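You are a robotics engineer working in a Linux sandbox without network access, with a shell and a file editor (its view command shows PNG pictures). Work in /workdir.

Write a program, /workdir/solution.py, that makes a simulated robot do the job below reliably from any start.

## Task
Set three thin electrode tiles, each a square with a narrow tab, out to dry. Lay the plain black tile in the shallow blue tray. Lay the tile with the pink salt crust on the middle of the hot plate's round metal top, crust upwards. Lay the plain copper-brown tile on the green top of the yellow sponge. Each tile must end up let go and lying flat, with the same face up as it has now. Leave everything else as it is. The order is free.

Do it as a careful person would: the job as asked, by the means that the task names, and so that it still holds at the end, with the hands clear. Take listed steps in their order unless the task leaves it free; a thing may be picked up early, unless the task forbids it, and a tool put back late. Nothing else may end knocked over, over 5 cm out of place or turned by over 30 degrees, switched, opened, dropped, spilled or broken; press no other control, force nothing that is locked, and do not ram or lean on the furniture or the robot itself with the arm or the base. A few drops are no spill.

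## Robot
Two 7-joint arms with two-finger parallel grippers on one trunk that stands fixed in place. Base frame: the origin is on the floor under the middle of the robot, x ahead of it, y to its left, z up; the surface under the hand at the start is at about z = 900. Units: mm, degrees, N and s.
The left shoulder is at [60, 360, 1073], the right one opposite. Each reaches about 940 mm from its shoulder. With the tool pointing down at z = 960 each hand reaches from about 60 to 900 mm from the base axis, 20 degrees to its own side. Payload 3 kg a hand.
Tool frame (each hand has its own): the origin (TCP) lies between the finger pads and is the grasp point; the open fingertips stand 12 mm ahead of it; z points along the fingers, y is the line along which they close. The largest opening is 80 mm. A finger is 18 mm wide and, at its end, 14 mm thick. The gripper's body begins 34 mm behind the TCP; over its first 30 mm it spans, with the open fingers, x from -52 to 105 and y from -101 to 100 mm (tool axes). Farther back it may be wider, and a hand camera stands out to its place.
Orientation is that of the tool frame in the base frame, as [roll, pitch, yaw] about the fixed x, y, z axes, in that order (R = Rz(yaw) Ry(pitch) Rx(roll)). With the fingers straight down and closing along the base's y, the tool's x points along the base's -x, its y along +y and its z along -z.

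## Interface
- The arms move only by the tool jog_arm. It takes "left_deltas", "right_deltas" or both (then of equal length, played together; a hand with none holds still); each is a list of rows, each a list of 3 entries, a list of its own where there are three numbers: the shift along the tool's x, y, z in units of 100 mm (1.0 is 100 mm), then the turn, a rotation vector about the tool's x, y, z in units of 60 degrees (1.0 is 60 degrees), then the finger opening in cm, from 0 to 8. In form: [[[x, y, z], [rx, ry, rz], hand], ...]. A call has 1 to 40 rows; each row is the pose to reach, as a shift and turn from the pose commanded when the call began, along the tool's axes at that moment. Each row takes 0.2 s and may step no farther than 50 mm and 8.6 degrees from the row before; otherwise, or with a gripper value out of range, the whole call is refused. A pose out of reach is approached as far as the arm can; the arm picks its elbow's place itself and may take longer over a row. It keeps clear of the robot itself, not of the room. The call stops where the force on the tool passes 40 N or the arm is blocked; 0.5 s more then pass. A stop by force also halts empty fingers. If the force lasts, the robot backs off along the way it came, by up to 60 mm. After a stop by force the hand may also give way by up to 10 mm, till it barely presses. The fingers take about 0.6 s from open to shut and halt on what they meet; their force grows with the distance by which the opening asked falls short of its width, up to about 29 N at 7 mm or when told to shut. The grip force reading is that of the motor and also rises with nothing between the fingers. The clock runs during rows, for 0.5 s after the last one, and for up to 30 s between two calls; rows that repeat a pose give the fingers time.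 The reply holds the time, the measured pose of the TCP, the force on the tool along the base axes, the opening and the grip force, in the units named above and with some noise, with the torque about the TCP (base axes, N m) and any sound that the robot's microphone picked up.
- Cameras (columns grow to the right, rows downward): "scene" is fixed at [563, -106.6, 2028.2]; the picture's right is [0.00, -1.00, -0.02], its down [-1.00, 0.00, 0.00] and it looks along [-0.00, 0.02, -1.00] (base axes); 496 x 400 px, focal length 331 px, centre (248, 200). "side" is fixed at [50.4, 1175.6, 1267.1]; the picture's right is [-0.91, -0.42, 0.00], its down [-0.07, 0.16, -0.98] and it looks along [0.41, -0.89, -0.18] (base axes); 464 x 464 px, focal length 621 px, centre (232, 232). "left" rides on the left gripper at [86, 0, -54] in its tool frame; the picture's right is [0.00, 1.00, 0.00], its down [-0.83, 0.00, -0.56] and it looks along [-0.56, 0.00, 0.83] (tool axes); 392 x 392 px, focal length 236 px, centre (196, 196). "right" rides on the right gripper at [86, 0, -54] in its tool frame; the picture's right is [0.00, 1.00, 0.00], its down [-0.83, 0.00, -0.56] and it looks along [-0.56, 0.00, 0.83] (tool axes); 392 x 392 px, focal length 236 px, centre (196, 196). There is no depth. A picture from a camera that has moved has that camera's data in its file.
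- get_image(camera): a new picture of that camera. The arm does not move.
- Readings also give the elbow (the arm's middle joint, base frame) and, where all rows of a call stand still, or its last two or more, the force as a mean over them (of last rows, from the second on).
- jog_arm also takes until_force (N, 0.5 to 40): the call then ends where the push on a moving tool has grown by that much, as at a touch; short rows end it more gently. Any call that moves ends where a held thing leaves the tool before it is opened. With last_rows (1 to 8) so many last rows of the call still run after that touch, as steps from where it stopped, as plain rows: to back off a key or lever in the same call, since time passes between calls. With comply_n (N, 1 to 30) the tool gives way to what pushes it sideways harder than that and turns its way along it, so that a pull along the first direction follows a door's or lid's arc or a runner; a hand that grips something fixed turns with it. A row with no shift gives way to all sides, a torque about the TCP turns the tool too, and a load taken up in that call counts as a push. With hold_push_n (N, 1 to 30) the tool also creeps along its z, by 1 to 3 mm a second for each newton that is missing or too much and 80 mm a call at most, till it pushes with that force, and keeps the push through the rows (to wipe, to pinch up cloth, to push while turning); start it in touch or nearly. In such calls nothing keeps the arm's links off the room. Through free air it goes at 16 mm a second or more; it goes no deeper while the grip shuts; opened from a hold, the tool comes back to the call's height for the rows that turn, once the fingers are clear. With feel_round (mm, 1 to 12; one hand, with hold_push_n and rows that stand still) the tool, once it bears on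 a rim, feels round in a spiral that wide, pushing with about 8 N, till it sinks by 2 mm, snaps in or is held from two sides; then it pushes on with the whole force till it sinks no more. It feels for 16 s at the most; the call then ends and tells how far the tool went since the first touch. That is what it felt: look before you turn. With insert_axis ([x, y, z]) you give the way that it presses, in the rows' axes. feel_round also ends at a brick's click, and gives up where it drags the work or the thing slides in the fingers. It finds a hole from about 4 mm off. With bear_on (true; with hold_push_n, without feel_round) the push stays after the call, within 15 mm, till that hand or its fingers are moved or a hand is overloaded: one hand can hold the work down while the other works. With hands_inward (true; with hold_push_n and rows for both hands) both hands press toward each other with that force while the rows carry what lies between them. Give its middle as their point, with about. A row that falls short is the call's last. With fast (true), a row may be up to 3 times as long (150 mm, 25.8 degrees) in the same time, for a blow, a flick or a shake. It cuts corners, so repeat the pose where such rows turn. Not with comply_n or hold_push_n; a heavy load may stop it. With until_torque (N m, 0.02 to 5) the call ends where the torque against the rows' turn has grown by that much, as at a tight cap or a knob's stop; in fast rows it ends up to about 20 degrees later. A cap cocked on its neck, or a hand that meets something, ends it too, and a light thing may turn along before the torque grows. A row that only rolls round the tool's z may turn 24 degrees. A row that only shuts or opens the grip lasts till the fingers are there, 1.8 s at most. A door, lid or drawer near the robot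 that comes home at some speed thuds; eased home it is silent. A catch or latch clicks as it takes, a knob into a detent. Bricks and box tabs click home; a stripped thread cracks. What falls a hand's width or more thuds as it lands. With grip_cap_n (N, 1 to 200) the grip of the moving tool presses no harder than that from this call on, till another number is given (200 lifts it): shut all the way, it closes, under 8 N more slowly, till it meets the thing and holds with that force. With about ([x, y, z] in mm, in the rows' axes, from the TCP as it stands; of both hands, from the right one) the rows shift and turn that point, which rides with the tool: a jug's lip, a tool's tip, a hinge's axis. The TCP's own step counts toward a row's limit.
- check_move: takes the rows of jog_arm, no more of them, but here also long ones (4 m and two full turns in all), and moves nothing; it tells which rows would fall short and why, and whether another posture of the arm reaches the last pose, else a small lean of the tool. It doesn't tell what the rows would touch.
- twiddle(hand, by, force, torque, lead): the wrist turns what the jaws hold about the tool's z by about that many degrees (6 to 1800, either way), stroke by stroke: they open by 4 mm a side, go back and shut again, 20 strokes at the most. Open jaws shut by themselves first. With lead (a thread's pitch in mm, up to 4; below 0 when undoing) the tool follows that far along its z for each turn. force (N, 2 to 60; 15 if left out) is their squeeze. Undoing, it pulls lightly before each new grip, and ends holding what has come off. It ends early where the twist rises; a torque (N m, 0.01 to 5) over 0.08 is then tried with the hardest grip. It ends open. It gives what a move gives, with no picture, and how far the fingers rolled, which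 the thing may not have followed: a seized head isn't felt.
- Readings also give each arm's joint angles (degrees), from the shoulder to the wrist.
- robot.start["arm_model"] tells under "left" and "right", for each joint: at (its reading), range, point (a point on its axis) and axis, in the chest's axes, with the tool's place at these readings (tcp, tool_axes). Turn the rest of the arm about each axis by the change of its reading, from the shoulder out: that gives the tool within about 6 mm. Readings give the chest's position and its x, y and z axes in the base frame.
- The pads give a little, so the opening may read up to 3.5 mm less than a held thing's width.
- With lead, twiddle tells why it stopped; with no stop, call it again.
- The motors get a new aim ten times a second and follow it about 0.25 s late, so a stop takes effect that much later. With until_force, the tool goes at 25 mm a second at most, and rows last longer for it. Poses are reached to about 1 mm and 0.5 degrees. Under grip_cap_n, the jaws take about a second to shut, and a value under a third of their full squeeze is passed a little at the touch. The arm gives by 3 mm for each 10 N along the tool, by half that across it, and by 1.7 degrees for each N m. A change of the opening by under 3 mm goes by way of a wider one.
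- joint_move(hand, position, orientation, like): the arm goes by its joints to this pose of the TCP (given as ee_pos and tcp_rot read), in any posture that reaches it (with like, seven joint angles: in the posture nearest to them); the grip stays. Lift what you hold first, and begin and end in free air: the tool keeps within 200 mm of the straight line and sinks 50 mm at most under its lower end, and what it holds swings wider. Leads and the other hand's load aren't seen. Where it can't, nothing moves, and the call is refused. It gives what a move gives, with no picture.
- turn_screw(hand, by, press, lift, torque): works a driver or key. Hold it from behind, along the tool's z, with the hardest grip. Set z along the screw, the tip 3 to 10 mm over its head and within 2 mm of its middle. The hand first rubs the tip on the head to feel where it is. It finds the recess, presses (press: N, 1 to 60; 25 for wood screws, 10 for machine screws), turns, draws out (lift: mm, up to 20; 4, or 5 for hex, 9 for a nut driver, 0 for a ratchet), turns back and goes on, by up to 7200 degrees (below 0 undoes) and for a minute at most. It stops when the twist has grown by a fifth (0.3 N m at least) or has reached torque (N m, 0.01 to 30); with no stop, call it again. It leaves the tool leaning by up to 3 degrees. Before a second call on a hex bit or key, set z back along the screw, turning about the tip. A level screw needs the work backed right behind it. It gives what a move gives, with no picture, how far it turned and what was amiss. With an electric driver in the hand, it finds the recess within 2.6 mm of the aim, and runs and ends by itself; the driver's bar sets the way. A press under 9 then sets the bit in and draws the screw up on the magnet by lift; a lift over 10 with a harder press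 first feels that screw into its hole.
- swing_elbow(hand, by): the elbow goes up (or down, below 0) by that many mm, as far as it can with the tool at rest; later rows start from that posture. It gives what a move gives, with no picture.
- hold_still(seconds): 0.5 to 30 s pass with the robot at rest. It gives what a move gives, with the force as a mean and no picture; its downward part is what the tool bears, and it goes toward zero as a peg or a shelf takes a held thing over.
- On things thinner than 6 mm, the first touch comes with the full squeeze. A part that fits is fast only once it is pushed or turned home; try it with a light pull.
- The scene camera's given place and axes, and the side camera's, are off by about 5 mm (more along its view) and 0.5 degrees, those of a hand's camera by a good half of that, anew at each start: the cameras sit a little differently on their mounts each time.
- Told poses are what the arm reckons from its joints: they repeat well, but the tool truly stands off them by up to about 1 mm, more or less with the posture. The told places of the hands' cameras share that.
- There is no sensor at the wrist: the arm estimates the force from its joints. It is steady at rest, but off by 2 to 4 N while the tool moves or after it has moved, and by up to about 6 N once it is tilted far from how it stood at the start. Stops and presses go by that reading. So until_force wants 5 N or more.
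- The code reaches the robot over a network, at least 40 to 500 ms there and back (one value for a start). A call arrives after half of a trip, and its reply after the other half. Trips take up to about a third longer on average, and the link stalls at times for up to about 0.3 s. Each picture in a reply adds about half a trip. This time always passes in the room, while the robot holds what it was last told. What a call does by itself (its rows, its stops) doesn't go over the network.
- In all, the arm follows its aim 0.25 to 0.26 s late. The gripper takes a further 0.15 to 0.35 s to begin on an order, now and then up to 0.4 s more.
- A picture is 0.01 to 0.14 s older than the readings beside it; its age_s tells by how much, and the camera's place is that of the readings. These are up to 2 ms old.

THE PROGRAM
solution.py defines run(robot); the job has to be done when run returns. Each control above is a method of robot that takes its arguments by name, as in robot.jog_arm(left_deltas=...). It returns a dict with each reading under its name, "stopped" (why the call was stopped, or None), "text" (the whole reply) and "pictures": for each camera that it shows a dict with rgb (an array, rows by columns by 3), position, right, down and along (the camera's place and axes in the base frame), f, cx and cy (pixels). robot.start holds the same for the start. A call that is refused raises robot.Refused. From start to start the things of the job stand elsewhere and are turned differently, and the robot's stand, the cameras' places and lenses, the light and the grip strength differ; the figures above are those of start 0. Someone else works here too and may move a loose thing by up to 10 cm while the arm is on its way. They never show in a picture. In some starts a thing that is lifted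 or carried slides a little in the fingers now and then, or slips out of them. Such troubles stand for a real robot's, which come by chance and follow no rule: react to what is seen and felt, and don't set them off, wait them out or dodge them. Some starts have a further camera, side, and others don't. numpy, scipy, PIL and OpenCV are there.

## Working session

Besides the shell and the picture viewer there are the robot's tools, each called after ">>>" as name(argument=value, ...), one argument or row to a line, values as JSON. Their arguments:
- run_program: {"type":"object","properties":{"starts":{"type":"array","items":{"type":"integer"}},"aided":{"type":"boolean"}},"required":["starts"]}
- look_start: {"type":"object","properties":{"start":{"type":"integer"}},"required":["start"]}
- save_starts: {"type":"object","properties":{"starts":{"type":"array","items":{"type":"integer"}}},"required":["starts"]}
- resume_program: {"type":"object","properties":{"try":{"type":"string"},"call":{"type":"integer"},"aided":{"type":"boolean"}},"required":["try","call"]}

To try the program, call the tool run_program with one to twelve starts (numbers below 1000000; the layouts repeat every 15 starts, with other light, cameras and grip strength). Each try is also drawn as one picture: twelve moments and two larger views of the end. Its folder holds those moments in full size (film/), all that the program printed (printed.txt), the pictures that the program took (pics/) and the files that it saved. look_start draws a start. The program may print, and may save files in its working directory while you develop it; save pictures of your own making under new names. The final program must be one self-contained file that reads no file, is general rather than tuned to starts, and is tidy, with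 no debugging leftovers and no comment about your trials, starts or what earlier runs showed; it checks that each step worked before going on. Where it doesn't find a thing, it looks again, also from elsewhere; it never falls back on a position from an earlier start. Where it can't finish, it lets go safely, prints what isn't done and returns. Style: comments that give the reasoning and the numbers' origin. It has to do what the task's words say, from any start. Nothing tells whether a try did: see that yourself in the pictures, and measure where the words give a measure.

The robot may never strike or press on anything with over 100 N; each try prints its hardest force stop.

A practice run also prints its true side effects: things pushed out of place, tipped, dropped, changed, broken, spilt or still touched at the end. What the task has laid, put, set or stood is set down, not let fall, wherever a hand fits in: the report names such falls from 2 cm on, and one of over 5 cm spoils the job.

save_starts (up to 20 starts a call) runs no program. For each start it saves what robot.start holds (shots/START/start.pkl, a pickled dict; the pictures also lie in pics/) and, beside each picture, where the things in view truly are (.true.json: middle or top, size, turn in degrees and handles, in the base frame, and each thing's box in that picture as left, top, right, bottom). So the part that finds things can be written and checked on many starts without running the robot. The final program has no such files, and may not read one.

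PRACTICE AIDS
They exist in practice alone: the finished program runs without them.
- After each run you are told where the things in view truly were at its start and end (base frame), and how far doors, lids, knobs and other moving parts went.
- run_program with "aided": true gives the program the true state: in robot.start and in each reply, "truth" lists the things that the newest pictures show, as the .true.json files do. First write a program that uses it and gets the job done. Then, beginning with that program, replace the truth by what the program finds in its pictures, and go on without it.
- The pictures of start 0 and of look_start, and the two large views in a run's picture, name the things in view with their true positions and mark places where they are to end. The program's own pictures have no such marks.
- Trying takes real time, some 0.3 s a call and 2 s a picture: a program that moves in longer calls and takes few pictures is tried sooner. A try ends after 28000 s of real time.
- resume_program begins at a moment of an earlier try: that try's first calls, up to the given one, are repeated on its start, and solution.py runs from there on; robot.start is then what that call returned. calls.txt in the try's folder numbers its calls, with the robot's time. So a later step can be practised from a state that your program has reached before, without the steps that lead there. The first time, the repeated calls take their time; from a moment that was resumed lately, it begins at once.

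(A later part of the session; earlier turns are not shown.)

```bash
cd /workdir; cat src/p6_job.py | head -520
```

```text
class Stuck(Exception):
    """The step in hand cannot be finished."""


class Dropped(Exception):
    """The tile has left the fingers."""


@dataclass
class Load:
    tile: Thing
    grip: Grip
    hold: np.ndarray    # the hand's pose in the tile's frame
    rim: np.ndarray     # points round the tile in the tool's frame


STATIONS = ([(300, y, -30, 0) for y in (450, 320, 190, 60)]
            + [(420, y, -25, turn) for y, turn in ((60, 70), (190, -70), (320, 70), (450, -70))]
            + [(540, y, -12, 0) for y in (450, 320, 190, 60)]
            + [(650, y, 0, -35) for y in (40, 170, 300, 430)]
            + [(650, y, -10, 35) for y in (370, 240, 110, -20)])
THINGS = (*TILES, *TARGETS.values())


def window(pose, half):
    return Grid(pose[0] - half, pose[1] - half, 2, (half, half))


def shift_between(a, b, period=360):
    return np.linalg.norm(a[:2] - b[:2]) + 0.7 * abs(wrap(a[5] - b[5], period))


def tilt_of(pose):
    return np.hypot(*pose[3:5])


class Job:
    def __init__(self, robot):
        self.robot = robot
        self.arms = [Arm(robot, hand) for hand in HANDS]
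        self.poses = {}
        self.room = None
        self.load = None
        self.tray_home = None
        self.vessel_slide = None

    # Seeing

    def picture(self, arm):
        hidden = finger_shapes(arm.pose, arm.gap)
        if self.load:
            square = np.pad(oblong(70, 70), ((0, 0), (0, 1)))
            hidden.append(placed(square, held_at(arm.pose, self.load.hold)))
        return View(self.robot.get_image(camera=arm.hand)["pictures"][arm.hand], hidden)

    def view(self, arm):
        view = self.picture(arm)
        view.prepare(arm.mount, arm.grey)
        return view

    def sweep(self, offset=0):
        views = []
        for arm in self.arms:
            self.take_turn(arm)
            self.clear_off(arm)
            own = []
            for x, y, pitch, turn in STATIONS:
                arm.move(np.array([x - offset, (y + offset) * arm.side, BENCH + 250, 180, pitch, 180 + turn * arm.side]),
                         wait=1, opening=80)
                own.append(self.picture(arm))
            arm.mount = calibrate(own)
            arm.grey = np.median(np.concatenate([v.rgb[v.clear > 0][::50] for v in own]), 0)
            for view in own:
                view.prepare(arm.mount, arm.grey)
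            views += own
        return views

    def views_round(self, place, count, distance):
        arm = self.arm_for(place)
        return [self.view(arm) for pose in viewpoints(arm, self.room, place, count, distance, hand_balls(80))
                if self.travel(arm, pose, 80)]

    def survey(self):
        views = []
        for offset in (0, 50):
            views += self.sweep(offset)
            for thing in THINGS:
                pose = None if thing in self.poses else find(thing, views, AREA, [BENCH + thing.height])
                if pose is not None:
                    self.poses[thing] = pose
            if len(self.poses) == len(THINGS):
                break
        self.room = Room(views, self.poses)
        if BLACK in self.poses:
            self.room = Room(views + self.views_round(self.poses[BLACK] + [40, 0, 40, 0, 0, 0], 10, 200), self.poses)

    def look(self, arm, thing, within, least=0.2):
        """One picture from where the hand is; true if it shows the thing about where it should be."""
        expected = self.poses[thing]
        pose = find(thing, [self.view(arm)], window(expected, 130), [expected[2]], least)
        if pose is None or shift_between(pose, expected, thing.period) > within:
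            return False
        self.poses[thing] = pose
        return True

    def locate(self, thing):
        """Look for the thing from a few sides, then from farther round, then all over the bench."""
        expected = self.poses[thing]
        likely = {expected[2], BENCH + thing.height}
        anywhere = BENCH + thing.height + np.arange(0, 101, 4) if thing in TILES else likely
        for count, distance, half, tops in ((3, 180, 150, likely), (6, 240, 220, anywhere)):
            pose = find(thing, self.views_round(expected, count, distance), window(expected, half), tops)
            if pose is not None:
                break
        else:
            pose = find(thing, self.sweep(), AREA, likely)
        if pose is None:
            raise Stuck(f"the {thing.name} is not to be seen")
        self.poses[thing] = pose

    # Moving

    def arm_for(self, pose):
        return self.arms[int(pose[1] < -20)]

    def balls(self, opening):
        if not self.load:
            return hand_balls(opening)
        return np.r_[hand_balls(opening), np.pad(self.load.rim, ((0, 0), (0, 1)), constant_values=2)]

    def clear_off(self, arm):
        if arm.pose[2] < BENCH + 200 and self.room:
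            self.park(arm)

    def park(self, arm):
        rest = np.array([330, 520 * arm.side, BENCH + 250, 180, 0, 180])
        if np.abs(arm.pose - rest).max() > 10 and not (self.room and self.go(arm, rest)):
            arm.move(raised(arm.pose, max(0, rest[2] - arm.pose[2])), rest)
        arm.straighten()

    def take_turn(self, arm):
        self.park(self.arms[1 - self.arms.index(arm)])

    def go(self, arm, goal):
        for path in routes(arm, self.room, goal, self.balls(arm.gap), 15 if self.load else 50)[:6]:
            if arm.reaches(path):
                arrived = arm.move(*path, step=25 if self.load else 45, wait=1)
                self.check_hold(arm)
                return arrived
        return False

    def travel(self, arm, goal, opening=None):
        self.take_turn(arm)
        if opening is not None and opening != arm.opening:
            arm.move(arm.pose, opening=opening, grip_cap_n=200)
        if self.go(arm, goal):
            return True
        if not self.load:
            self.park(arm)
        return self.go(arm, goal)

    def lower(self, arm, goal, beyond=0):
        """Straight down to the goal, ending at a touch; gives how far above it the hand stopped."""
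        goal = np.r_[goal[:5], arm.pose[5] + wrap(goal[5] - arm.pose[5])]
        for _ in range(2):
            if shift_between(arm.pose, goal) > 0.5:
                arm.move(raised(goal, arm.pose[2] - goal[2]), step=20, wait=1)
                self.check_hold(arm)
        for _ in range(2):
            last = [raised(goal, z) for z in np.arange(min(8, arm.pose[2] - goal[2] - 1), -beyond, -2)]
            arm.move(*last, raised(goal, -beyond), step=8, until_force=6)
            self.check_hold(arm)
            if not arm.stop or arm.pose[2] - goal[2] < 3:
                break
        if arm.pose[2] - goal[2] > 8:
            self.room.bumps = np.r_[self.room.bumps, [goal]]
        return arm.pose[2] - goal[2]

    def rise(self, arm, height=HOVER):
        arm.move(raised(arm.pose, height), step=12, wait=1)
        self.check_hold(arm)

    def hover(self, arm, thing, goal, opening):
        """Go over a thing and look; true if it still lies where the move was planned for."""
        planned, above = self.poses[thing], raised(goal, HOVER + thing.hollow)
        if not self.travel(arm, above, opening):
            self.room.bumps = np.r_[self.room.bumps, [goal]]
            return False
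        if tilt_of(planned) or self.look(arm, thing, 6):
            return True
        self.locate(thing)
        return shift_between(planned, self.poses[thing], thing.period) < 6 and self.travel(arm, above, opening)

    # Sliding

    def slide(self, thing, plan):
        arm = plan.arm
        if not self.hover(arm, thing, compose(plan.track[0], plan.hold), plan.opening):
            return
        start = self.poses[thing]
        if abs(self.lower(arm, compose(start, plan.hold), 5)) < 4:
            push = {"hold_push_n": 10}
            if plan.opening == 80:
                push = {}
                arm.move(raised(arm.pose, -2))
            track = in_steps(plan.track, 15, 5)
            for part in np.array_split(track, int(np.ceil(len(track) / 9))):
                hands = compose(part, plan.hold)
                hands[:, 2] = arm.pose[2]
                moved = arm.move(*hands, **push)
                self.poses[thing] = held_at(arm.pose, plan.hold) * [1, 1, 0, 1, 1, 1] + [0, 0, start[2], 0, 0, 0]
                if not moved or push and not self.look(arm, thing, 15, 0.05):
                    break
        self.rise(arm, HOVER + thing.hollow)
        if not self.look(arm, thing, 30):
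            self.locate(thing)

    def at_edge(self, tile):
        x, yaw = self.poses[tile][[0, 5]]
        return 15 < x - self.room.edge < 31 and abs(wrap(yaw - 180)) < 14

    def bring_to_edge(self, tile, carrier):
        room = self.room
        for _ in range(12):
            if self.at_edge(tile) and OVER_EDGE.best(carrier, room, tile)[0] > 5:
                return
            x, yaw = room.edge + 24 - self.poses[tile][0], wrap(180 - self.poses[tile][5])

            def plan(*ignore):
                return max((plan_slide(arm, room, tile, [x, -250, yaw - 4], [x, 250, yaw + 4],
                                       lambda goals: OVER_EDGE.worth(carrier, room, tile, goals, 0 * goals[:, 0], 0), ignore)
                            for arm in self.arms), key=lambda p: p.worth + 6 * (p.arm is carrier))

            best = plan()
            if best.worth < 8 and TRAY in self.poses:
                way = plan(TRAY)
                if way.worth > best.worth + 4:
                    self.move_tray_off(tile, way.track)
                    continue
            if best.worth < 2:
                break
            self.slide(tile, best)
        raise Stuck("it could not be slid to the bench's edge")

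    def move_tray_off(self, tile, track):
        way = cKDTree(placed(tile.outline * [1, 1, 0, 0], track)[..., :2].reshape(-1, 2))

        def off_the_way(goals):
            return way.query(placed(TRAY.outline[::3] * [1, 1, 0, 0], goals)[..., :2])[0].min(1) - 5

        plan = plan_slide(self.arm_for(self.poses[TRAY]), self.room, TRAY, [-160, -160, -20], [160, 160, 20], off_the_way)
        if plan.worth > 0 and self.hover(plan.arm, TRAY, compose(plan.track[0], plan.hold), plan.opening):
            self.tray_home = self.poses[TRAY] if self.tray_home is None else self.tray_home
            self.slide(TRAY, plan)

    def put_tray_back(self):
        for _ in range(4):
            if self.tray_home is None or shift_between(self.tray_home, self.poses[TRAY], 180) < 8:
                self.tray_home = None
                return
            way = (self.tray_home - self.poses[TRAY])[[0, 1, 5]]
            way[2] = wrap(way[2], 180)
            plan = plan_slide(self.arm_for(self.poses[TRAY]), self.room, TRAY, way, way, lambda goals: np.full(len(goals), 25))
            if plan.worth > 0:
                self.slide(TRAY, plan)

    def shift_vessel(self, vessel, plan):
        """Take a vessel by its sides and move it along the track, all but touching the bench."""
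        arm, goal = plan.arm, compose(plan.track[0], plan.hold)
        if not self.travel(arm, raised(goal, HOVER + vessel.hollow), 80):
            return False
        moved = False
        if self.lower(arm, goal) < 3:
            arm.move(arm.pose, opening=0, grip_cap_n=5, wait=8)
            if abs(arm.gap - 2 * np.max(vessel.corners)) < 14:
                arm.move(arm.pose, grip_cap_n=15, wait=2)
                moved = arm.move(*raised(compose(plan.track, plan.hold), 1), step=10, wait=1)
                arm.move(raised(arm.pose, -1))
                self.poses[vessel] = held_at(arm.pose, plan.hold)
            arm.move(arm.pose, opening=80, wait=3)
        self.rise(arm, HOVER + vessel.hollow)
        return moved

    def move_vessel_off(self, tile, way):
        """Move a small vessel aside if that opens a much roomier way for the tile."""
        near = [v for v, pose in self.room.vessels.items() if np.linalg.norm((pose - way.track[0])[:2]) < 190]
        for vessel in near:
            room = self.room.without(vessel)
            better = way_out(self.arms, room, tile)
            if better.cost > way.cost / 2:
                continue
            self.room, self.poses[vessel] = room, room.vessels[vessel]
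            track = cKDTree(better.track[:, :2])
            plan = max((plan_slide(arm, room, vessel, [-250, -250, 0], [250, 250, 0],
                                   lambda goals: (track.query(goals[:, :2])[0] - 70) / 5, opening=80, pitch=25)
                        for arm in self.arms), key=lambda p: p.worth)
            self.vessel_slide = vessel, plan
            return plan.worth > 3 and self.shift_vessel(vessel, plan)
        return False

    def put_vessel_back(self):
        vessel, plan = self.vessel_slide
        for _ in range(3):
            stands = np.linalg.norm((plan.track - self.poses[vessel])[:, :2], axis=1)
            if stands[0] > 10:
                track = np.r_[[self.poses[vessel]], plan.track[:max(1, stands.argmin())][::-1]]
                self.shift_vessel(vessel, Slide(0, plan.arm, track, plan.hold, 80))

    # Carrying

    def check_hold(self, arm):
        """Raises Dropped where the hand should hold a tile and its opening shows that it doesn't."""
        if self.load and not (self.load.grip.fits(arm.gap) and "left the tool" not in (arm.stop or "")):
            load, self.load = self.load, None
            self.poses[load.tile] = held_at(arm.pose, load.hold) * [1, 1, 0, 1, 1, 1]
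            self.poses[load.tile][2] = BENCH + load.tile.height
            arm.move(arm.pose, opening=load.grip.opening, wait=2)
            self.rise(arm, 40)
            raise Dropped

    def pick(self, arm, tile, grip, hold):
        goal = arm.unwound(compose(self.poses[tile], hold))
        wide = self.room.clearance(raised(goal, HOVER), hand_balls(80)) > 10
        if not self.hover(arm, tile, goal, 80 if wide else grip.opening):
            return False
        arm.move(arm.pose, opening=grip.opening)
        pose = self.poses[tile]
        allowance = 2.5 + grip.depth * (grip is TAB_IN_AIR)
        if self.lower(arm, compose(pose, hold), 0 if grip.depth else 4) < allowance:
            arm.move(arm.pose, opening=0, grip_cap_n=5, wait=6)
            arm.move(arm.pose, grip_cap_n=200, wait=2)
            if grip.fits(arm.gap):
                rim = placed(tile.outline[::4] * [1, 1, 0, 0], pose)
                self.load = Load(tile, grip, hold_of(pose, arm.pose), (rim - arm.pose[:3]) @ axes_of(arm.pose))
                self.rise(arm, 16 + grip.depth)
                return True
            arm.move(arm.pose, opening=grip.opening)
        self.rise(arm)
        self.locate(tile)
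        return False

    def laying(self, arm, beds):
        """The hand's poses at which its fingertips stand 1 mm over what the tile is to lie on."""
        hold = self.load.hold.copy()
        hold[2] = touching(0, 0, 1 - self.load.tile.height, 0, hold[4], 0, 0)[2]
        return arm.unwound(compose(beds, hold))

    def release(self, arm, bed):
        load, self.load = self.load, None
        arm.move(arm.pose, opening=load.grip.opening, wait=2)
        self.rise(arm, 40)
        self.poses[load.tile] = bed
        self.locate(load.tile)

    def set_aside(self, arm):
        """Put the tile in the hand down on a free patch, where its tab can be taken."""
        tile, room = self.load.tile, self.room
        floor, target = room.floor(tile), self.poses[TARGETS[tile]]

        def score(trials):
            spots = np.insert(trials, [2, 2, 2], [BENCH + tile.height, 0, 0], 1)
            hands = self.laying(arm, spots)
            free = np.min([sample(floor, AREA.index(spots)[:, ::-1]).clip(max=100) - 75,
                           room_over(arm, room, hands, hand_balls(self.load.grip.opening)),
                           BY_TAB.worth(self.arm_for(target), room, tile, spots, 0 * trials[:, 0], 0)], 0)
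            return (free - np.linalg.norm((hands - arm.pose) * [1, 1, 0, 0, 0, 1], axis=1) / 60
                    - np.linalg.norm((spots - target)[:, :2], axis=1) / 60)

        for _ in range(4):
            (x, y, yaw), _ = evolve(score, [room.edge + 75, -400, 0], [room.edge + 230, 400, 360])
            spot = flat(x, y, BENCH + tile.height, yaw)
            goal = self.laying(arm, spot)
            droop = max(0, BENCH - placed(self.load.rim, goal)[:, 2].min())
            if self.travel(arm, raised(goal, 15 + droop)):
                break
            self.rise(arm, 25)
        else:
            goal = raised(arm.pose, goal[2] - arm.pose[2])
        self.lower(arm, goal)
        self.release(arm, held_at(arm.pose, self.load.hold) * [1, 1, 0, 1, 1, 1] + [0, 0, spot[2], 0, 0, 0])

    def bed(self, tile, yaw):
        """The pose in which a tile is to lie on its target."""
        target = TARGETS[tile]
        pose = self.poses[target]
        yaw = pose[5] + np.round((yaw - pose[5]) / target.period) * target.period
        return compose(flat(*pose[:2], pose[2] - target.hollow + tile.height, yaw),
                       flat(-18.5 if target is TRAY else -10, 0, 0, 0))

    def lay(self, arm):
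        tile = self.load.tile
        target = TARGETS[tile]
        above = 13 + target.hollow
        for distance in (50, 110, 0):
            beds = np.array([self.bed(tile, yaw) for yaw in range(0, 360, 15)])
            hands = self.laying(arm, beds)
            lookouts = raised(hands + compose(beds * [0, 0, 0, 0, 0, 1], flat(-distance, 0, 0, 0)) * [1, 1, 0, 0, 0, 0], above)
            worth = np.minimum(room_over(arm, self.room, hands, HAND_BALLS, [target]),
                               2 * room_for(arm, self.room, lookouts, self.balls(10)))
            best = np.argmax(worth - np.abs(hands[:, 5] - arm.pose[5]) / 20)
            if self.travel(arm, lookouts[best]) and self.look(arm, target, 30):
                bed = self.bed(tile, beds[best, 5])
                if self.lower(arm, self.laying(arm, bed)) < 3:
                    return self.release(arm, bed)
                self.rise(arm, above)
        self.set_aside(arm)
        self.locate(target)

    # The job

    def best_grip(self, tile, *grips):
        return max(((*grip.best(arm, self.room, tile), arm, grip) for arm in self.arms for grip in grips),
                   key=lambda option: option[0])

    def free_up(self, tile):
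        """One step towards getting a hemmed-in tile out; false where it had best be gripped as it lies."""
        way = way_out(self.arms, self.room, tile)
        if way.cost > 5000 and not self.vessel_slide and self.move_vessel_off(tile, way):
            return True
        if len(way.track) > 1:
            plan = plan_drag(self.arms, self.room, way)
            if plan.worth > -2:
                self.slide(tile, plan)
                return True
        return False

    def fetch(self, tile):
        """One step towards having the tile on its target."""
        carrier, pose = self.arm_for(self.poses[TARGETS[tile]]), self.poses[tile]
        perched = tilt_of(pose) or pose[2] > BENCH + tile.height + 3
        if not perched:
            grip = BY_TAB if tile is BLACK else OVER_EDGE
            if grip is OVER_EDGE:
                self.bring_to_edge(tile, carrier)
            worth, hold = grip.best(carrier, self.room, tile)
            if worth > 15 or grip is OVER_EDGE:
                if self.pick(carrier, tile, grip, hold):
                    self.lay(carrier)
                return
        worth, hold, arm, grip = self.best_grip(tile, *([TAB_IN_AIR] if perched else [BY_SIDES, TAB_ASLANT]))
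        if worth < 10 and not perched and self.free_up(tile):
            return
        if worth < -2:
            raise Stuck("there is no room for the hand round it")
        if self.pick(arm, tile, grip, hold):
            self.set_aside(arm)

    def laid(self, tile):
        pose = self.poses[tile]
        bed = self.bed(tile, pose[5])
        return not tilt_of(pose) and abs(pose[2] - bed[2]) < 3 and np.linalg.norm(pose[:2] - bed[:2]) < 12

    def settle(self, tile):
        for _ in range(16):
            if self.laid(tile):
                return
            try:
                self.fetch(tile)
            except Dropped:
                self.locate(tile)
        raise Stuck("it took too many attempts")

    def work(self):
        self.survey()
        for tile in TARGETS:
            try:
                self.settle(tile)
            except Stuck as trouble:
                print(f"Not done: the {tile.name}; {trouble}.")
            self.put_tray_back()
        if self.vessel_slide:
            self.put_vessel_back()
        for arm in self.arms:
            self.park(arm)


def run(robot):
    Job(robot).work()
```

```bash
cd /workdir; cat src/p4_map.py src/p5_plan.py
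```

```text
AREA = Grid(140, -700, 2, (510, 700))
LEVELS = np.arange(BENCH - 9, BENCH + 215, 3)


def texture(view):
    """Per pixel: the brightness slope along the base's x and y and the local contrast, normalised."""
    grey = np.sqrt(view.rgb.astype(np.float32).mean(-1) + 8)
    smooth = cv2.GaussianBlur(grey, (0, 0), 1.0)
    du, dv = cv2.Sobel(smooth, -1, 1, 0) / 8, cv2.Sobel(smooth, -1, 0, 1) / 8
    rows, columns = np.indices(grey.shape)
    slope = np.hypot(du, dv)
    normal = np.stack([du, dv, -du * columns - dv * rows], -1) @ view.matrix[:, :2]
    normal *= (slope / (np.linalg.norm(normal, axis=-1) + 1e-9))[..., None]
    layers = np.dstack([normal, 0.7 * (smooth - cv2.GaussianBlur(grey, (0, 0), 2.2))])
    power = cv2.GaussianBlur((layers ** 2).sum(-1), (0, 0), 1.0)
    noise = np.median(power)
    layers /= np.sqrt(power + 3 * noise)[..., None]
    sharp = (slope ** 2 > 10 * noise) & (slope >= 0.8 * cv2.dilate(slope, np.ones((3, 3))))
    sharp &= cv2.erode(view.clear, np.ones((7, 7))) > 0
    return np.float32(np.dstack([layers, np.ones_like(grey)]) * view.clear[..., None]), sharp


def edge_cloud(views):
    layers, sharp = zip(*map(texture, views))
    pixels = [np.argwhere(s)[:, ::-1] for s in sharp]
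    source = np.concatenate([np.full(len(p), i) for i, p in enumerate(pixels)])
    own = np.concatenate([l[s][:, :3] for l, s in zip(layers, sharp)])
    rays = np.concatenate([v.rays(p) for v, p in zip(views, pixels)])
    eyes = np.array([v.position for v in views])[source]
    slants = rays / np.minimum(rays[:, 2:], -0.05)
    scores = []
    for z in LEVELS:
        total = sum(view.onto(l, AREA, z) for view, l in zip(views, layers))
        votes = sample(total, AREA.index(eyes + slants * (z - eyes[:, 2:]))[:, ::-1])
        scores.append((votes[:, :3] * unit(own)).sum(1) / (votes[:, 3] + 3))
    scores = np.array(scores)
    best, score = scores.argmax(0), scores.max(0)
    rival = np.where(np.abs(np.arange(len(LEVELS))[:, None] - best) > 4, scores, 0).max(0)
    points = eyes + slants * (LEVELS[best][:, None] - eyes[:, 2:])
    good = (score > 0.42) & (rival < 0.8 * score)
    points, source = points[good], source[good]
    near = cKDTree(points * [1, 1, 0.7]).query(points * [1, 1, 0.7], 24, distance_upper_bound=3.5)[1]
    witnesses = np.sort(np.r_[source, -1][near], 1)
    points = points[(np.diff(witnesses, axis=1, prepend=-1) > 0).sum(1) >= 3]
    crowded = cKDTree(points).query_ball_point(points, 12, return_length=True) >= 20
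    return points[crowded]


def tangents(view, centres, radius):
    """The two places where a view's sight grazes an upright cylinder (complex x + iy)."""
    towards = np.complex64(view.position[0] + 1j * view.position[1]) - centres
    distance = np.abs(towards) + np.float32(1e-3)
    share = np.minimum(radius / distance, 1)
    across = 1j * np.sqrt(1 - share ** 2)
    points = centres + radius * towards / distance * np.stack([share + across, share - across])
    return np.stack([points.real, points.imag], -1), distance > radius + 50


def side_votes(views, layers, centres, radius):
    total = 0
    for view, layer in zip(views, layers):
        points, aslant = tangents(view, centres, radius)
        total = total + sample(layer, AREA.index(points)[..., ::-1]) * aslant[..., None]
    return (total[..., 0] / (total[..., 1] + 3)).min(0)


def vessel_height(views, centre, radius, vote):
    heights, radii, total = np.arange(10, 264, 4.0), np.arange(8, radius + 3), 0
    for view in views:
        points, aslant = tangents(view, centre, radii)
        points = np.broadcast_arrays(points[..., 0], points[..., 1], BENCH + heights[:, None, None])
        layer = np.dstack([view.edges[..., 2], view.clear]).astype(np.float32)
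        total = total + sample(layer, view.project(np.stack(points, -1))) * aslant[..., None]
    votes = ndimage.uniform_filter1d(total[..., 0] / (total[..., 1] + 2), 5, 0).min(1).max(1)
    witnesses = total[..., 1].mean((1, 2))
    top = 20
    for height in heights[votes > 0.58 * vote]:
        top = height if 0 < height - top <= 28 else top
    if witnesses[7] < 5:
        return 0
    return 290 if top > min(165, 7 * radius) else top + 8


def vessels(views):
    layers = [sum(view.onto(np.dstack([view.edges[..., 2], view.clear]).astype(np.float32), AREA, z)
                  for z in BENCH + np.arange(18, 63, 5)) / 9 for view in views]
    centres = np.complex64(AREA.places()[::2, ::2] @ [1, 1j])
    radii = np.float32(np.arange(12, 42, 3))
    votes = np.array([side_votes(views, layers, centres, r) for r in radii])
    peaks = np.argwhere((votes == ndimage.maximum_filter(votes, 3)) & (votes > 0.18))
    nearby = np.array(list(product(np.arange(-4, 5), repeat=3)))
    trials = (centres[tuple(peaks[:, 1:].T)][:, None] + nearby[:, :2] @ [1, 1j],
              radii[peaks[:, 0]][:, None] + nearby[:, 2] / 2)
    votes = np.array([side_votes(views, layers, c, r) for c, r in zip(*trials)])
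    centres, radii = (t[np.arange(len(peaks)), votes.argmax(1)] for t in trials)
    found = []
    while len(centres):
        votes = side_votes(views, layers, centres, radii)
        best = votes.argmax()
        if votes[best] < 0.22:
            break
        centre, radius = centres[best], radii[best]
        found.append((centre, radius, votes[best]))
        for view, layer in zip(views, layers):
            for point in tangents(view, centre, radius)[0]:
                ends = AREA.index(view.position[:2] + np.outer([0.6, 1.5], point - view.position[:2]))
                cv2.line(layer, *ends[:, ::-1].round().astype(int).tolist(), (0, 0), 5)
        apart = np.abs(centres - centre) > radius + radii - 3
        centres, radii = centres[apart], radii[apart]
    return found


def bench_bounds(views):
    total = sum(v.onto(np.dstack([v.edges[..., 0], v.clear]).astype(np.float32), AREA, BENCH) for v in views)
    x, y = AREA.places()[:, 0, 0], AREA.places()[0, :, 1]
    lines = (total[..., 0] / (total[..., 1] + 2))[:, np.abs(y) < 400].mean(1)
    edge = x[np.argmax(lines * (x < 520))]
    return edge, x[np.argmax(lines * (x > edge + 550))]


def footprint(corners, pose, margin=0):
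    corners = placed(np.pad(np.array(corners, float), ((0, 0), (0, 1))), pose)
    cells = [AREA.index(corners)[:, ::-1].round().astype(np.int32)]
    mask = cv2.fillPoly(np.zeros(AREA.shape, np.uint8), cells, 1)
    return cv2.polylines(mask, cells, True, 1, round(2 * margin / AREA.cell) + 1) > 0


def signed_distance(free):
    return np.float32(ndimage.distance_transform_edt(free) - (ndimage.distance_transform_edt(~free) - 1).clip(0))


class Room:
    """What stands on the bench: a map of heights, and the things whose poses are kept track of."""
    VOXEL = 4

    def __init__(self, views, poses):
        self.poses = poses
        self.vessels = {}
        self.bumps = np.full((1, 6), 9999.0)
        self.edge, self.wall = bench_bounds(views)
        x = AREA.places()[..., 0]
        heights = np.zeros(AREA.shape)
        points = edge_cloud(views)
        cells = AREA.index(points).round().astype(int)
        inside = ((cells >= 0) & (cells < AREA.shape)).all(1)
        np.maximum.at(heights, tuple(cells[inside].T), np.maximum(points[inside, 2] - BENCH, 1))
        taken = x < self.edge + 8
        for thing, pose in poses.items():
            if thing is not PLATE:
                heights[footprint(thing.corners, pose, 8 + 0.6 * thing.height)] = 0
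                taken |= footprint(thing.corners, pose)
        heights[x < self.edge + 8] = 0
        cloud = heights.copy()
        for centre, radius, vote in vessels(views):
            disc = footprint((radius + 3) * RING, flat(centre.real, centre.imag, 0, 0))
            if taken[disc].mean() < 0.04:
                height, known = vessel_height(views, centre, radius, vote), cloud[disc].max()
                top = AREA.places()[disc & (cloud > known - 8)] @ [1, 1j] - centre
                if np.mean(cloud[disc] > 12) > 0.25 and height < known + 45 or radius < 16 and vote < 0.32:
                    height = known
                elif len(set(np.angle(top, deg=True) // 30)) >= 9:
                    height -= 15
                height = max(height, known)
                heights[disc] = np.maximum(heights[disc], height)
                if 18 < radius < 30 and 55 < height < 100:
                    self.vessels[round_thing("beaker", radius + 3, height, hollow=22)] = flat(centre.real, centre.imag, BENCH + height, 0)
        if PLATE in poses:
            heights[footprint(PLATE.corners, poses[PLATE])] = PLATE.height
        fixed = (x > self.wall - 3) | (heights > 20) & (x > self.wall - 45)
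        heights[ndimage.grey_closing(np.logical_or.accumulate(fixed), (1, 55))] = 999
        self.set_heights(heights)

    def set_heights(self, heights):
        coarse = ndimage.maximum_filter(heights, 2)[::2, ::2]
        free = coarse[..., None] < np.maximum(np.arange(0, 420, self.VOXEL) - 1, 7)
        self.heights, self.field = heights, self.VOXEL * signed_distance(free)

    def without(self, vessel):
        room = copy(self)
        room.set_heights(self.heights * ~footprint(vessel.corners, self.vessels[vessel], 16))
        return room

    def distance(self, points, skip=()):
        cells = np.moveaxis(points - [AREA.x, AREA.y, BENCH], -1, 0) / self.VOXEL
        distance = ndimage.map_coordinates(self.field, cells, order=1, mode="nearest")
        for thing in self.poses.keys() - {*TILES, PLATE, *skip}:
            half = np.max(thing.corners, 0)
            rounding = half[0] * (thing.period == 1)
            local = (points - self.poses[thing][:3]) @ axes_of(self.poses[thing])
            beside = np.linalg.norm(np.maximum(np.abs(local[..., :2]) - half + rounding, 0), axis=-1) - rounding
            distance = np.minimum(distance, np.hypot(beside.clip(0), local[..., 2].clip(0)))
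        return distance

    def clearance(self, poses, balls, skip=()):
        centres = placed(balls, poses)
        body = len(HAND_BALLS)
        over_bench = (centres[..., :body, 2] - balls[:body, 3]).min(-1) - BENCH
        return np.minimum((self.distance(centres, skip) - balls[:, 3]).min(-1), over_bench + 5)

    def floor(self, *skip):
        heights = self.heights.copy()
        for thing, pose in self.poses.items():
            if thing not in skip:
                heights[footprint(thing.corners, pose)] = 99
        return np.minimum(AREA.cell * signed_distance(heights < 7), AREA.cell * signed_distance(heights == 0) + 9)


CHANCE = np.random.default_rng(0)
HOVER = 30
CAMERA = np.array([86, 0, -54.0])


def evolve(score, low, high, count=800, seeds=()):
    low, high = np.array(low, float), np.array(high, float)
    trials = np.array([*seeds, *CHANCE.uniform(low, high, (count, len(low)))])
    values = score(trials)
    for fade in 0.88 ** np.arange(20):
        best = np.argsort(-values)[:int(2 + count / 40 * fade ** 1.3)]
        trials, values = trials[best], values[best]
        shape = (len(best), int(8 / fade ** 0.7), len(low))
        steps = CHANCE.normal(0, 0.16 * fade, shape) * (CHANCE.random(shape) < max(0.3, 1.5 / len(low)))
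        children = np.clip(trials[:, None] + steps * (high - low), low, high)
        scores = score(children.reshape(-1, len(low))).reshape(shape[:2])
        better = scores.max(1) > values
        trials[better] = children[better, scores[better].argmax(1)]
        values = np.maximum(values, scores.max(1))
    return trials[values.argmax()], values.max()


def spread(score, places, low, high, rounds):
    """The best score at each of many places; each place also tries what suits its neighbours."""
    low, high, count = np.array(low, float), np.array(high, float), len(places)
    neighbours = cKDTree(places).query(places, range(1, min(count, 13) + 1))[1]
    best, values = np.zeros((count, len(low))), np.full(count, -np.inf)
    for i in range(rounds):
        trials = CHANCE.uniform(low, high, best.shape)
        if i > 12 and i % 8:
            steps = CHANCE.normal(0, 0.25 * 0.03 ** (i / rounds), best.shape) * (CHANCE.random(best.shape) < 0.5)
            trials = np.clip(best[CHANCE.permuted(neighbours, axis=1)[:, 0]] + steps * (high - low), low, high)
        scores = score(trials)
        better = scores > values
        best[better], values[better] = trials[better], scores[better]
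    return best, values


def compose(pose, hold):
    """The hand's pose in the base frame from its pose (the hold) in the frame of a thing."""
    place = placed(hold[..., None, :], pose)[..., 0, :]
    return np.concatenate([place, pose[..., 3:] * [0, 0, 1] + hold[..., 3:]], -1)


def held_at(hand, hold):
    """The reverse: where the flat thing is, given the hand's pose and the hold."""
    turned = flat(0, 0, 0, hand[5] - hold[5])
    return turned + flat(*(hand - compose(turned, hold))[:3], 0)


def hold_of(pose, hand):
    return compose(flat(0, 0, 0, -pose[5]), hand - flat(*pose[:3], 0))


def touching(x, y, z, lean, pitch, yaw, opening):
    """Holds that put the lowest part of the fingertips at x, y, z."""
    hold = np.stack(np.broadcast_arrays(x, y, z, 180 + lean, pitch, yaw), -1).astype(float)
    axes = axes_of(hold)
    across = -np.tanh(40 * axes[..., 2, :2]) * [9, opening / 2 + 14]
    tip = np.insert(across, 2, 12, -1)
    hold[..., :3] -= (axes @ tip[..., None])[..., 0]
    return hold


def room_for(arm, room, poses, balls, skip=()):
    """Clearance of hand and forearm at each pose; out of reach counts as a collision."""
    joints, miss = arm.chain.reach(poses.reshape(-1, 6))
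    centres, radii = arm.chain.link_balls(joints)
    travel_left = np.abs(joints[..., None] - arm.chain.limits).min((1, 2))
    links = np.minimum((room.distance(centres) - radii).min(1), 4 * travel_left + 3 - 2 * miss)
    return np.minimum(room.clearance(poses, balls, skip), links.reshape(poses.shape[:-1]))


def room_over(arm, room, poses, balls, skip=()):
    """The same for poses that the hand comes down to, so with reach to spare above them."""
    free = room_for(arm, room, np.stack([poses, raised(poses, HOVER + 15)]), balls, skip).min(0)
    novelty = np.linalg.norm(poses[..., None, :] - room.bumps, axis=-1).min(-1) - 20
    return np.minimum(free, novelty).clip(max=25)


def routes(arm, room, goal, balls, margin):
    """Paths to the goal, the best first: curves over the bench, lifted over what stands there."""
    def clearance(poses):
        return np.minimum(room.clearance(poses, balls), (placed(balls, poses)[..., 2] - balls[:, 3]).min(-1) - BENCH)

    start = arm.pose
    span = np.linalg.norm((goal - start) * [1, 1, 0, 2, 2, 2])
    share = np.linspace(0, 1, int(span / 22) + 3)
    bends = CHANCE.normal(0, span / 4, (24, 1, 6)) * [1, 1, 0, 0, 0, 0]
    bends[:3] = 0
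    paths = start + np.outer(share, goal - start) + (4 * share * (1 - share))[:, None] * bends
    ends = clearance(np.array([start, goal]))
    ramp = np.minimum(ends[0] + 0.4 * span * share, ends[1] + 0.4 * span * (1 - share))
    wanted = np.minimum(ramp, np.resize([margin, 0.6 * margin, 10], (len(paths), 1))) - 1
    lifts = np.zeros(wanted.shape)
    low = np.ones(wanted.shape, bool)
    while low.any():
        low[low] = clearance(paths[low] + lifts[low, None] * np.eye(6)[2]) < wanted[low]
        low &= lifts < 280
        lifts += 6 * low
    paths[:, 1:-1, 2] += ndimage.maximum_filter1d(lifts, 3)[:, 1:-1]
    middles = (paths[:, 1:] + paths[:, :-1]) / 2
    free = np.minimum(room_for(arm, room, paths[:, 1:], balls), room.clearance(middles, balls)).clip(max=margin)
    length = np.linalg.norm(np.diff(paths[..., :3], axis=1), axis=-1).sum(1)
    worth = free.min(1) + free.mean(1) - length / 40 - paths[..., 2].mean(1) * 4 / margin
    return [paths[i, 1:] for i in np.argsort(-worth) if free[i].min() > min(5, ends.min() - 3)]


def viewpoints(arm, room, target, count, distance, balls):
    """Free poses that show the target to the hand's camera, from places far apart."""
    poses = arm.unwound(CHANCE.uniform([0, 0, 0, 155, -45, 0], [0, 0, 0, 205, 25, 360], (2500, 6)))
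    farther = 220 * CHANCE.random(len(poses)) ** 2
    sights = CAMERA + np.outer(distance + farther, [-0.45, 0, 0.89])
    poses[:, :3] = target[:3] - (axes_of(poses) @ sights[..., None])[..., 0]
    free = (room_for(arm, room, poses, balls) > 30) & (poses[:, 2] > target[2] + 60)
    poses, farther = poses[free], farther[free]
    eyes = placed(CAMERA[None], poses)[:, 0]
    effort = np.linalg.norm((poses - arm.pose) * [1, 1, 1, 3, 3, 3], axis=1)
    apart, chosen = np.full(len(poses), 999.0), []
    for _ in range(min(count, len(poses))):
        chosen.append(np.argmax(apart - 0.15 * effort - 0.8 * farther))
        apart = np.minimum(apart, np.linalg.norm(eyes - eyes[chosen[-1]], axis=1))
    return poses[sorted(chosen, key=effort.__getitem__)]


@dataclass
class Grip:
    spots: list      # x, y on the tile and the hand's yaw
    width: float
    opening: float
    tilt: float = 0
    depth: float = 0

    def fits(self, gap):
        return -5 < gap - self.width < 2

    def holds(self, tile, choice, tilt):
        x, y, yaw = np.array(self.spots)[(choice * len(self.spots)).astype(int) % len(self.spots)].T
        return touching(x, y, -tile.height - self.depth, 0, tilt * self.tilt, yaw, 0)

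    def worth(self, arm, room, tile, poses, choice, tilt):
        hands = arm.unwound(compose(poses, self.holds(tile, choice, tilt)))
        return room_over(arm, room, hands, hand_balls(self.opening)) - np.abs(tilt) * self.tilt / 12

    def best(self, arm, room, tile):
        choice, worth = evolve(lambda t: self.worth(arm, room, tile, room.poses[tile], *t.T), [0, -1], [1, 1], 300)
        return worth, self.holds(tile, *choice)


BY_TAB = Grip([(52, 0, 0)], 10, 24)
OVER_EDGE = Grip([(56, 0, 0)], 10, 28, depth=6)
TAB_ASLANT = Grip([(52, 0, 0), (52, 0, 180)], 10, 24, 42)
TAB_IN_AIR = Grip([(56, 0, 0), (56, 0, 180)], 10, 28, 42, depth=6)
BY_SIDES = Grip(list(product((-16, 0, 16), [0], (0, 180))) + list(product([0], (-19, 19), (90, 270))), 62, 80, 42)


@dataclass
class Slide:
    worth: float
    arm: Arm
    track: np.ndarray
    hold: np.ndarray
    opening: float


def rim_room(floor, thing, poses):
    """The distance from a thing's rim, at each pose, to the nearest thing that it could run into."""
    return sample(floor, AREA.index(placed(thing.outline[::2] * [1, 1, 0, 0], poses))[..., ::-1]).min(-1)


def plan_slide(arm, room, thing, low, high, worth, ignore=(), opening=30, pitch=0):
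    start, skip = room.poses[thing], (thing, *ignore)
    floor, balls = room.floor(*skip), hand_balls(opening)
    share = np.linspace(0, 1, 13)[:, None]

    def unpack(trials):
        goal = start + np.insert(trials[:, :3], [2, 2, 2], 0, 1)
        track = start + share * (goal - start)[:, None]
        track[..., :2] += 6.75 * share * (1 - share) * (np.c_[1 - share, share] @ trials[:, 3:7].reshape(-1, 2, 2))
        return track, touching(0, 0, -thing.hollow, 0, trials[:, 8], trials[:, 7] - start[5], opening)

    def score(trials):
        track, hold = unpack(trials)
        rim = rim_room(floor, thing, track)
        rim += np.maximum(0, 10 - rim[:, :1]) * (1 - share.T) ** 4
        length = np.linalg.norm(np.diff(track[..., :2], axis=1), axis=-1).sum(1)
        hands = compose(track, hold[:, None])
        terms = np.c_[rim.min(1) + 4, 3 * (track[:, 1:, 0].min(1) - room.edge - 14),
                      worth(track[:, -1]), room.clearance(hands, balls, skip).min(1),
                      room_over(arm, room, hands[:, ::12], balls, skip)].clip(max=25)
        effort = length / 100 + np.abs(trials[:, 2]) / 100
        return 0.9 * terms.min(1) + 0.1 * terms.mean(1) - effort + 3

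    middle = 180 - 70 * arm.side
    limits = np.full(4, 80)
    best, value = evolve(score, [*low, *-limits, middle - 160, -pitch], [*high, *limits, middle + 160, pitch], 1500)
    track, hold = unpack(best[None])
    return Slide(value, arm, track[0], hold[0], opening)


FINGER_PRESS = [-23, -23, -30, -45, -160], [23, 23, 30, 45, 160]


def finger_press(arm, start, trials):
    """Holds with one fingertip of the open hand on the tile; the lean keeps the other one clear."""
    x, y, lean, pitch, yaw = trials.T
    return touching(x, y, 0, lean + np.copysign(6, lean), pitch, 180 - 70 * arm.side + yaw - start[5], 80)


def toll(clearance):
    """What a millimetre of the way costs at this clearance."""
    return 1 + 200 * np.exp(-clearance / 4)


@dataclass
class Way:
    cost: float
    track: np.ndarray
    clearance: np.ndarray
    presses: list


def way_out(arms, room, tile):
    """The roomiest way along which a hemmed-in tile can be dragged to where it can be gripped."""
    start = room.poses[tile]
    places = start + np.pad(15 * np.moveaxis(np.mgrid[-16:17, -16:17], 0, -1), ((0, 0), (0, 0), (0, 4)))
    rim = np.minimum(rim_room(room.floor(tile), tile, places), places[..., 0] - room.edge - 30)
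    patches = ndimage.label(rim > min(-2, rim[16, 16] - 2))[0]
    places, rim = places[patches == patches[16, 16]], rim[patches == patches[16, 16]]
    presses = [spread(lambda t: room_over(arm, room, compose(places, finger_press(arm, start, t)), hand_balls(80)),
                      places, *FINGER_PRESS, 160) for arm in arms]
    press = np.max([values for _, values in presses], 0)
    grips = np.max([spread(lambda t: grip.worth(arm, room, tile, places, *t.T), places, [0, -1], [1, 1], 50)[1]
                    for arm in arms for grip in (BY_SIDES, TAB_ASLANT)], 0)
    steps = np.linalg.norm(places[:, None] - places, axis=-1)
    first = np.linalg.norm(places - start, axis=1).argmin()
    costs, before = dijkstra(steps * (steps < 22) * toll(np.minimum(press, rim + 10)), indices=first, return_predecessors=True)
    costs += 150 * toll(grips)
    way = [costs.argmin()]
    while way[0] != first:
        way.insert(0, before[way[0]])
    return Way(costs.min(), places[way], press[way], [best for best, _ in presses])


def plan_drag(arms, room, way):
    """As much of the way as the hand can go without changing its attitude."""
    def plan(arm, track, seeds):
        def score(trials):
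            hands = compose(track, finger_press(arm, track[0], trials)[:, None])
            return np.minimum(room_over(arm, room, hands[:, [0, -1]], hand_balls(80)).min(1),
                              room_for(arm, room, hands, hand_balls(80)).min(1))

        best, value = evolve(score, *FINGER_PRESS, 600, seeds)
        return Slide(value, arm, track, finger_press(arm, track[0], best), 80)

    count = len(way.track)
    while True:
        best = max((plan(arm, way.track[:count], seeds) for arm, seeds in zip(arms, way.presses)), key=lambda p: p.worth)
        if count == 2 or best.worth > min(14, 0.7 * way.clearance[:count].min()):
            return best
        count = max(2, 3 * count // 5)
```

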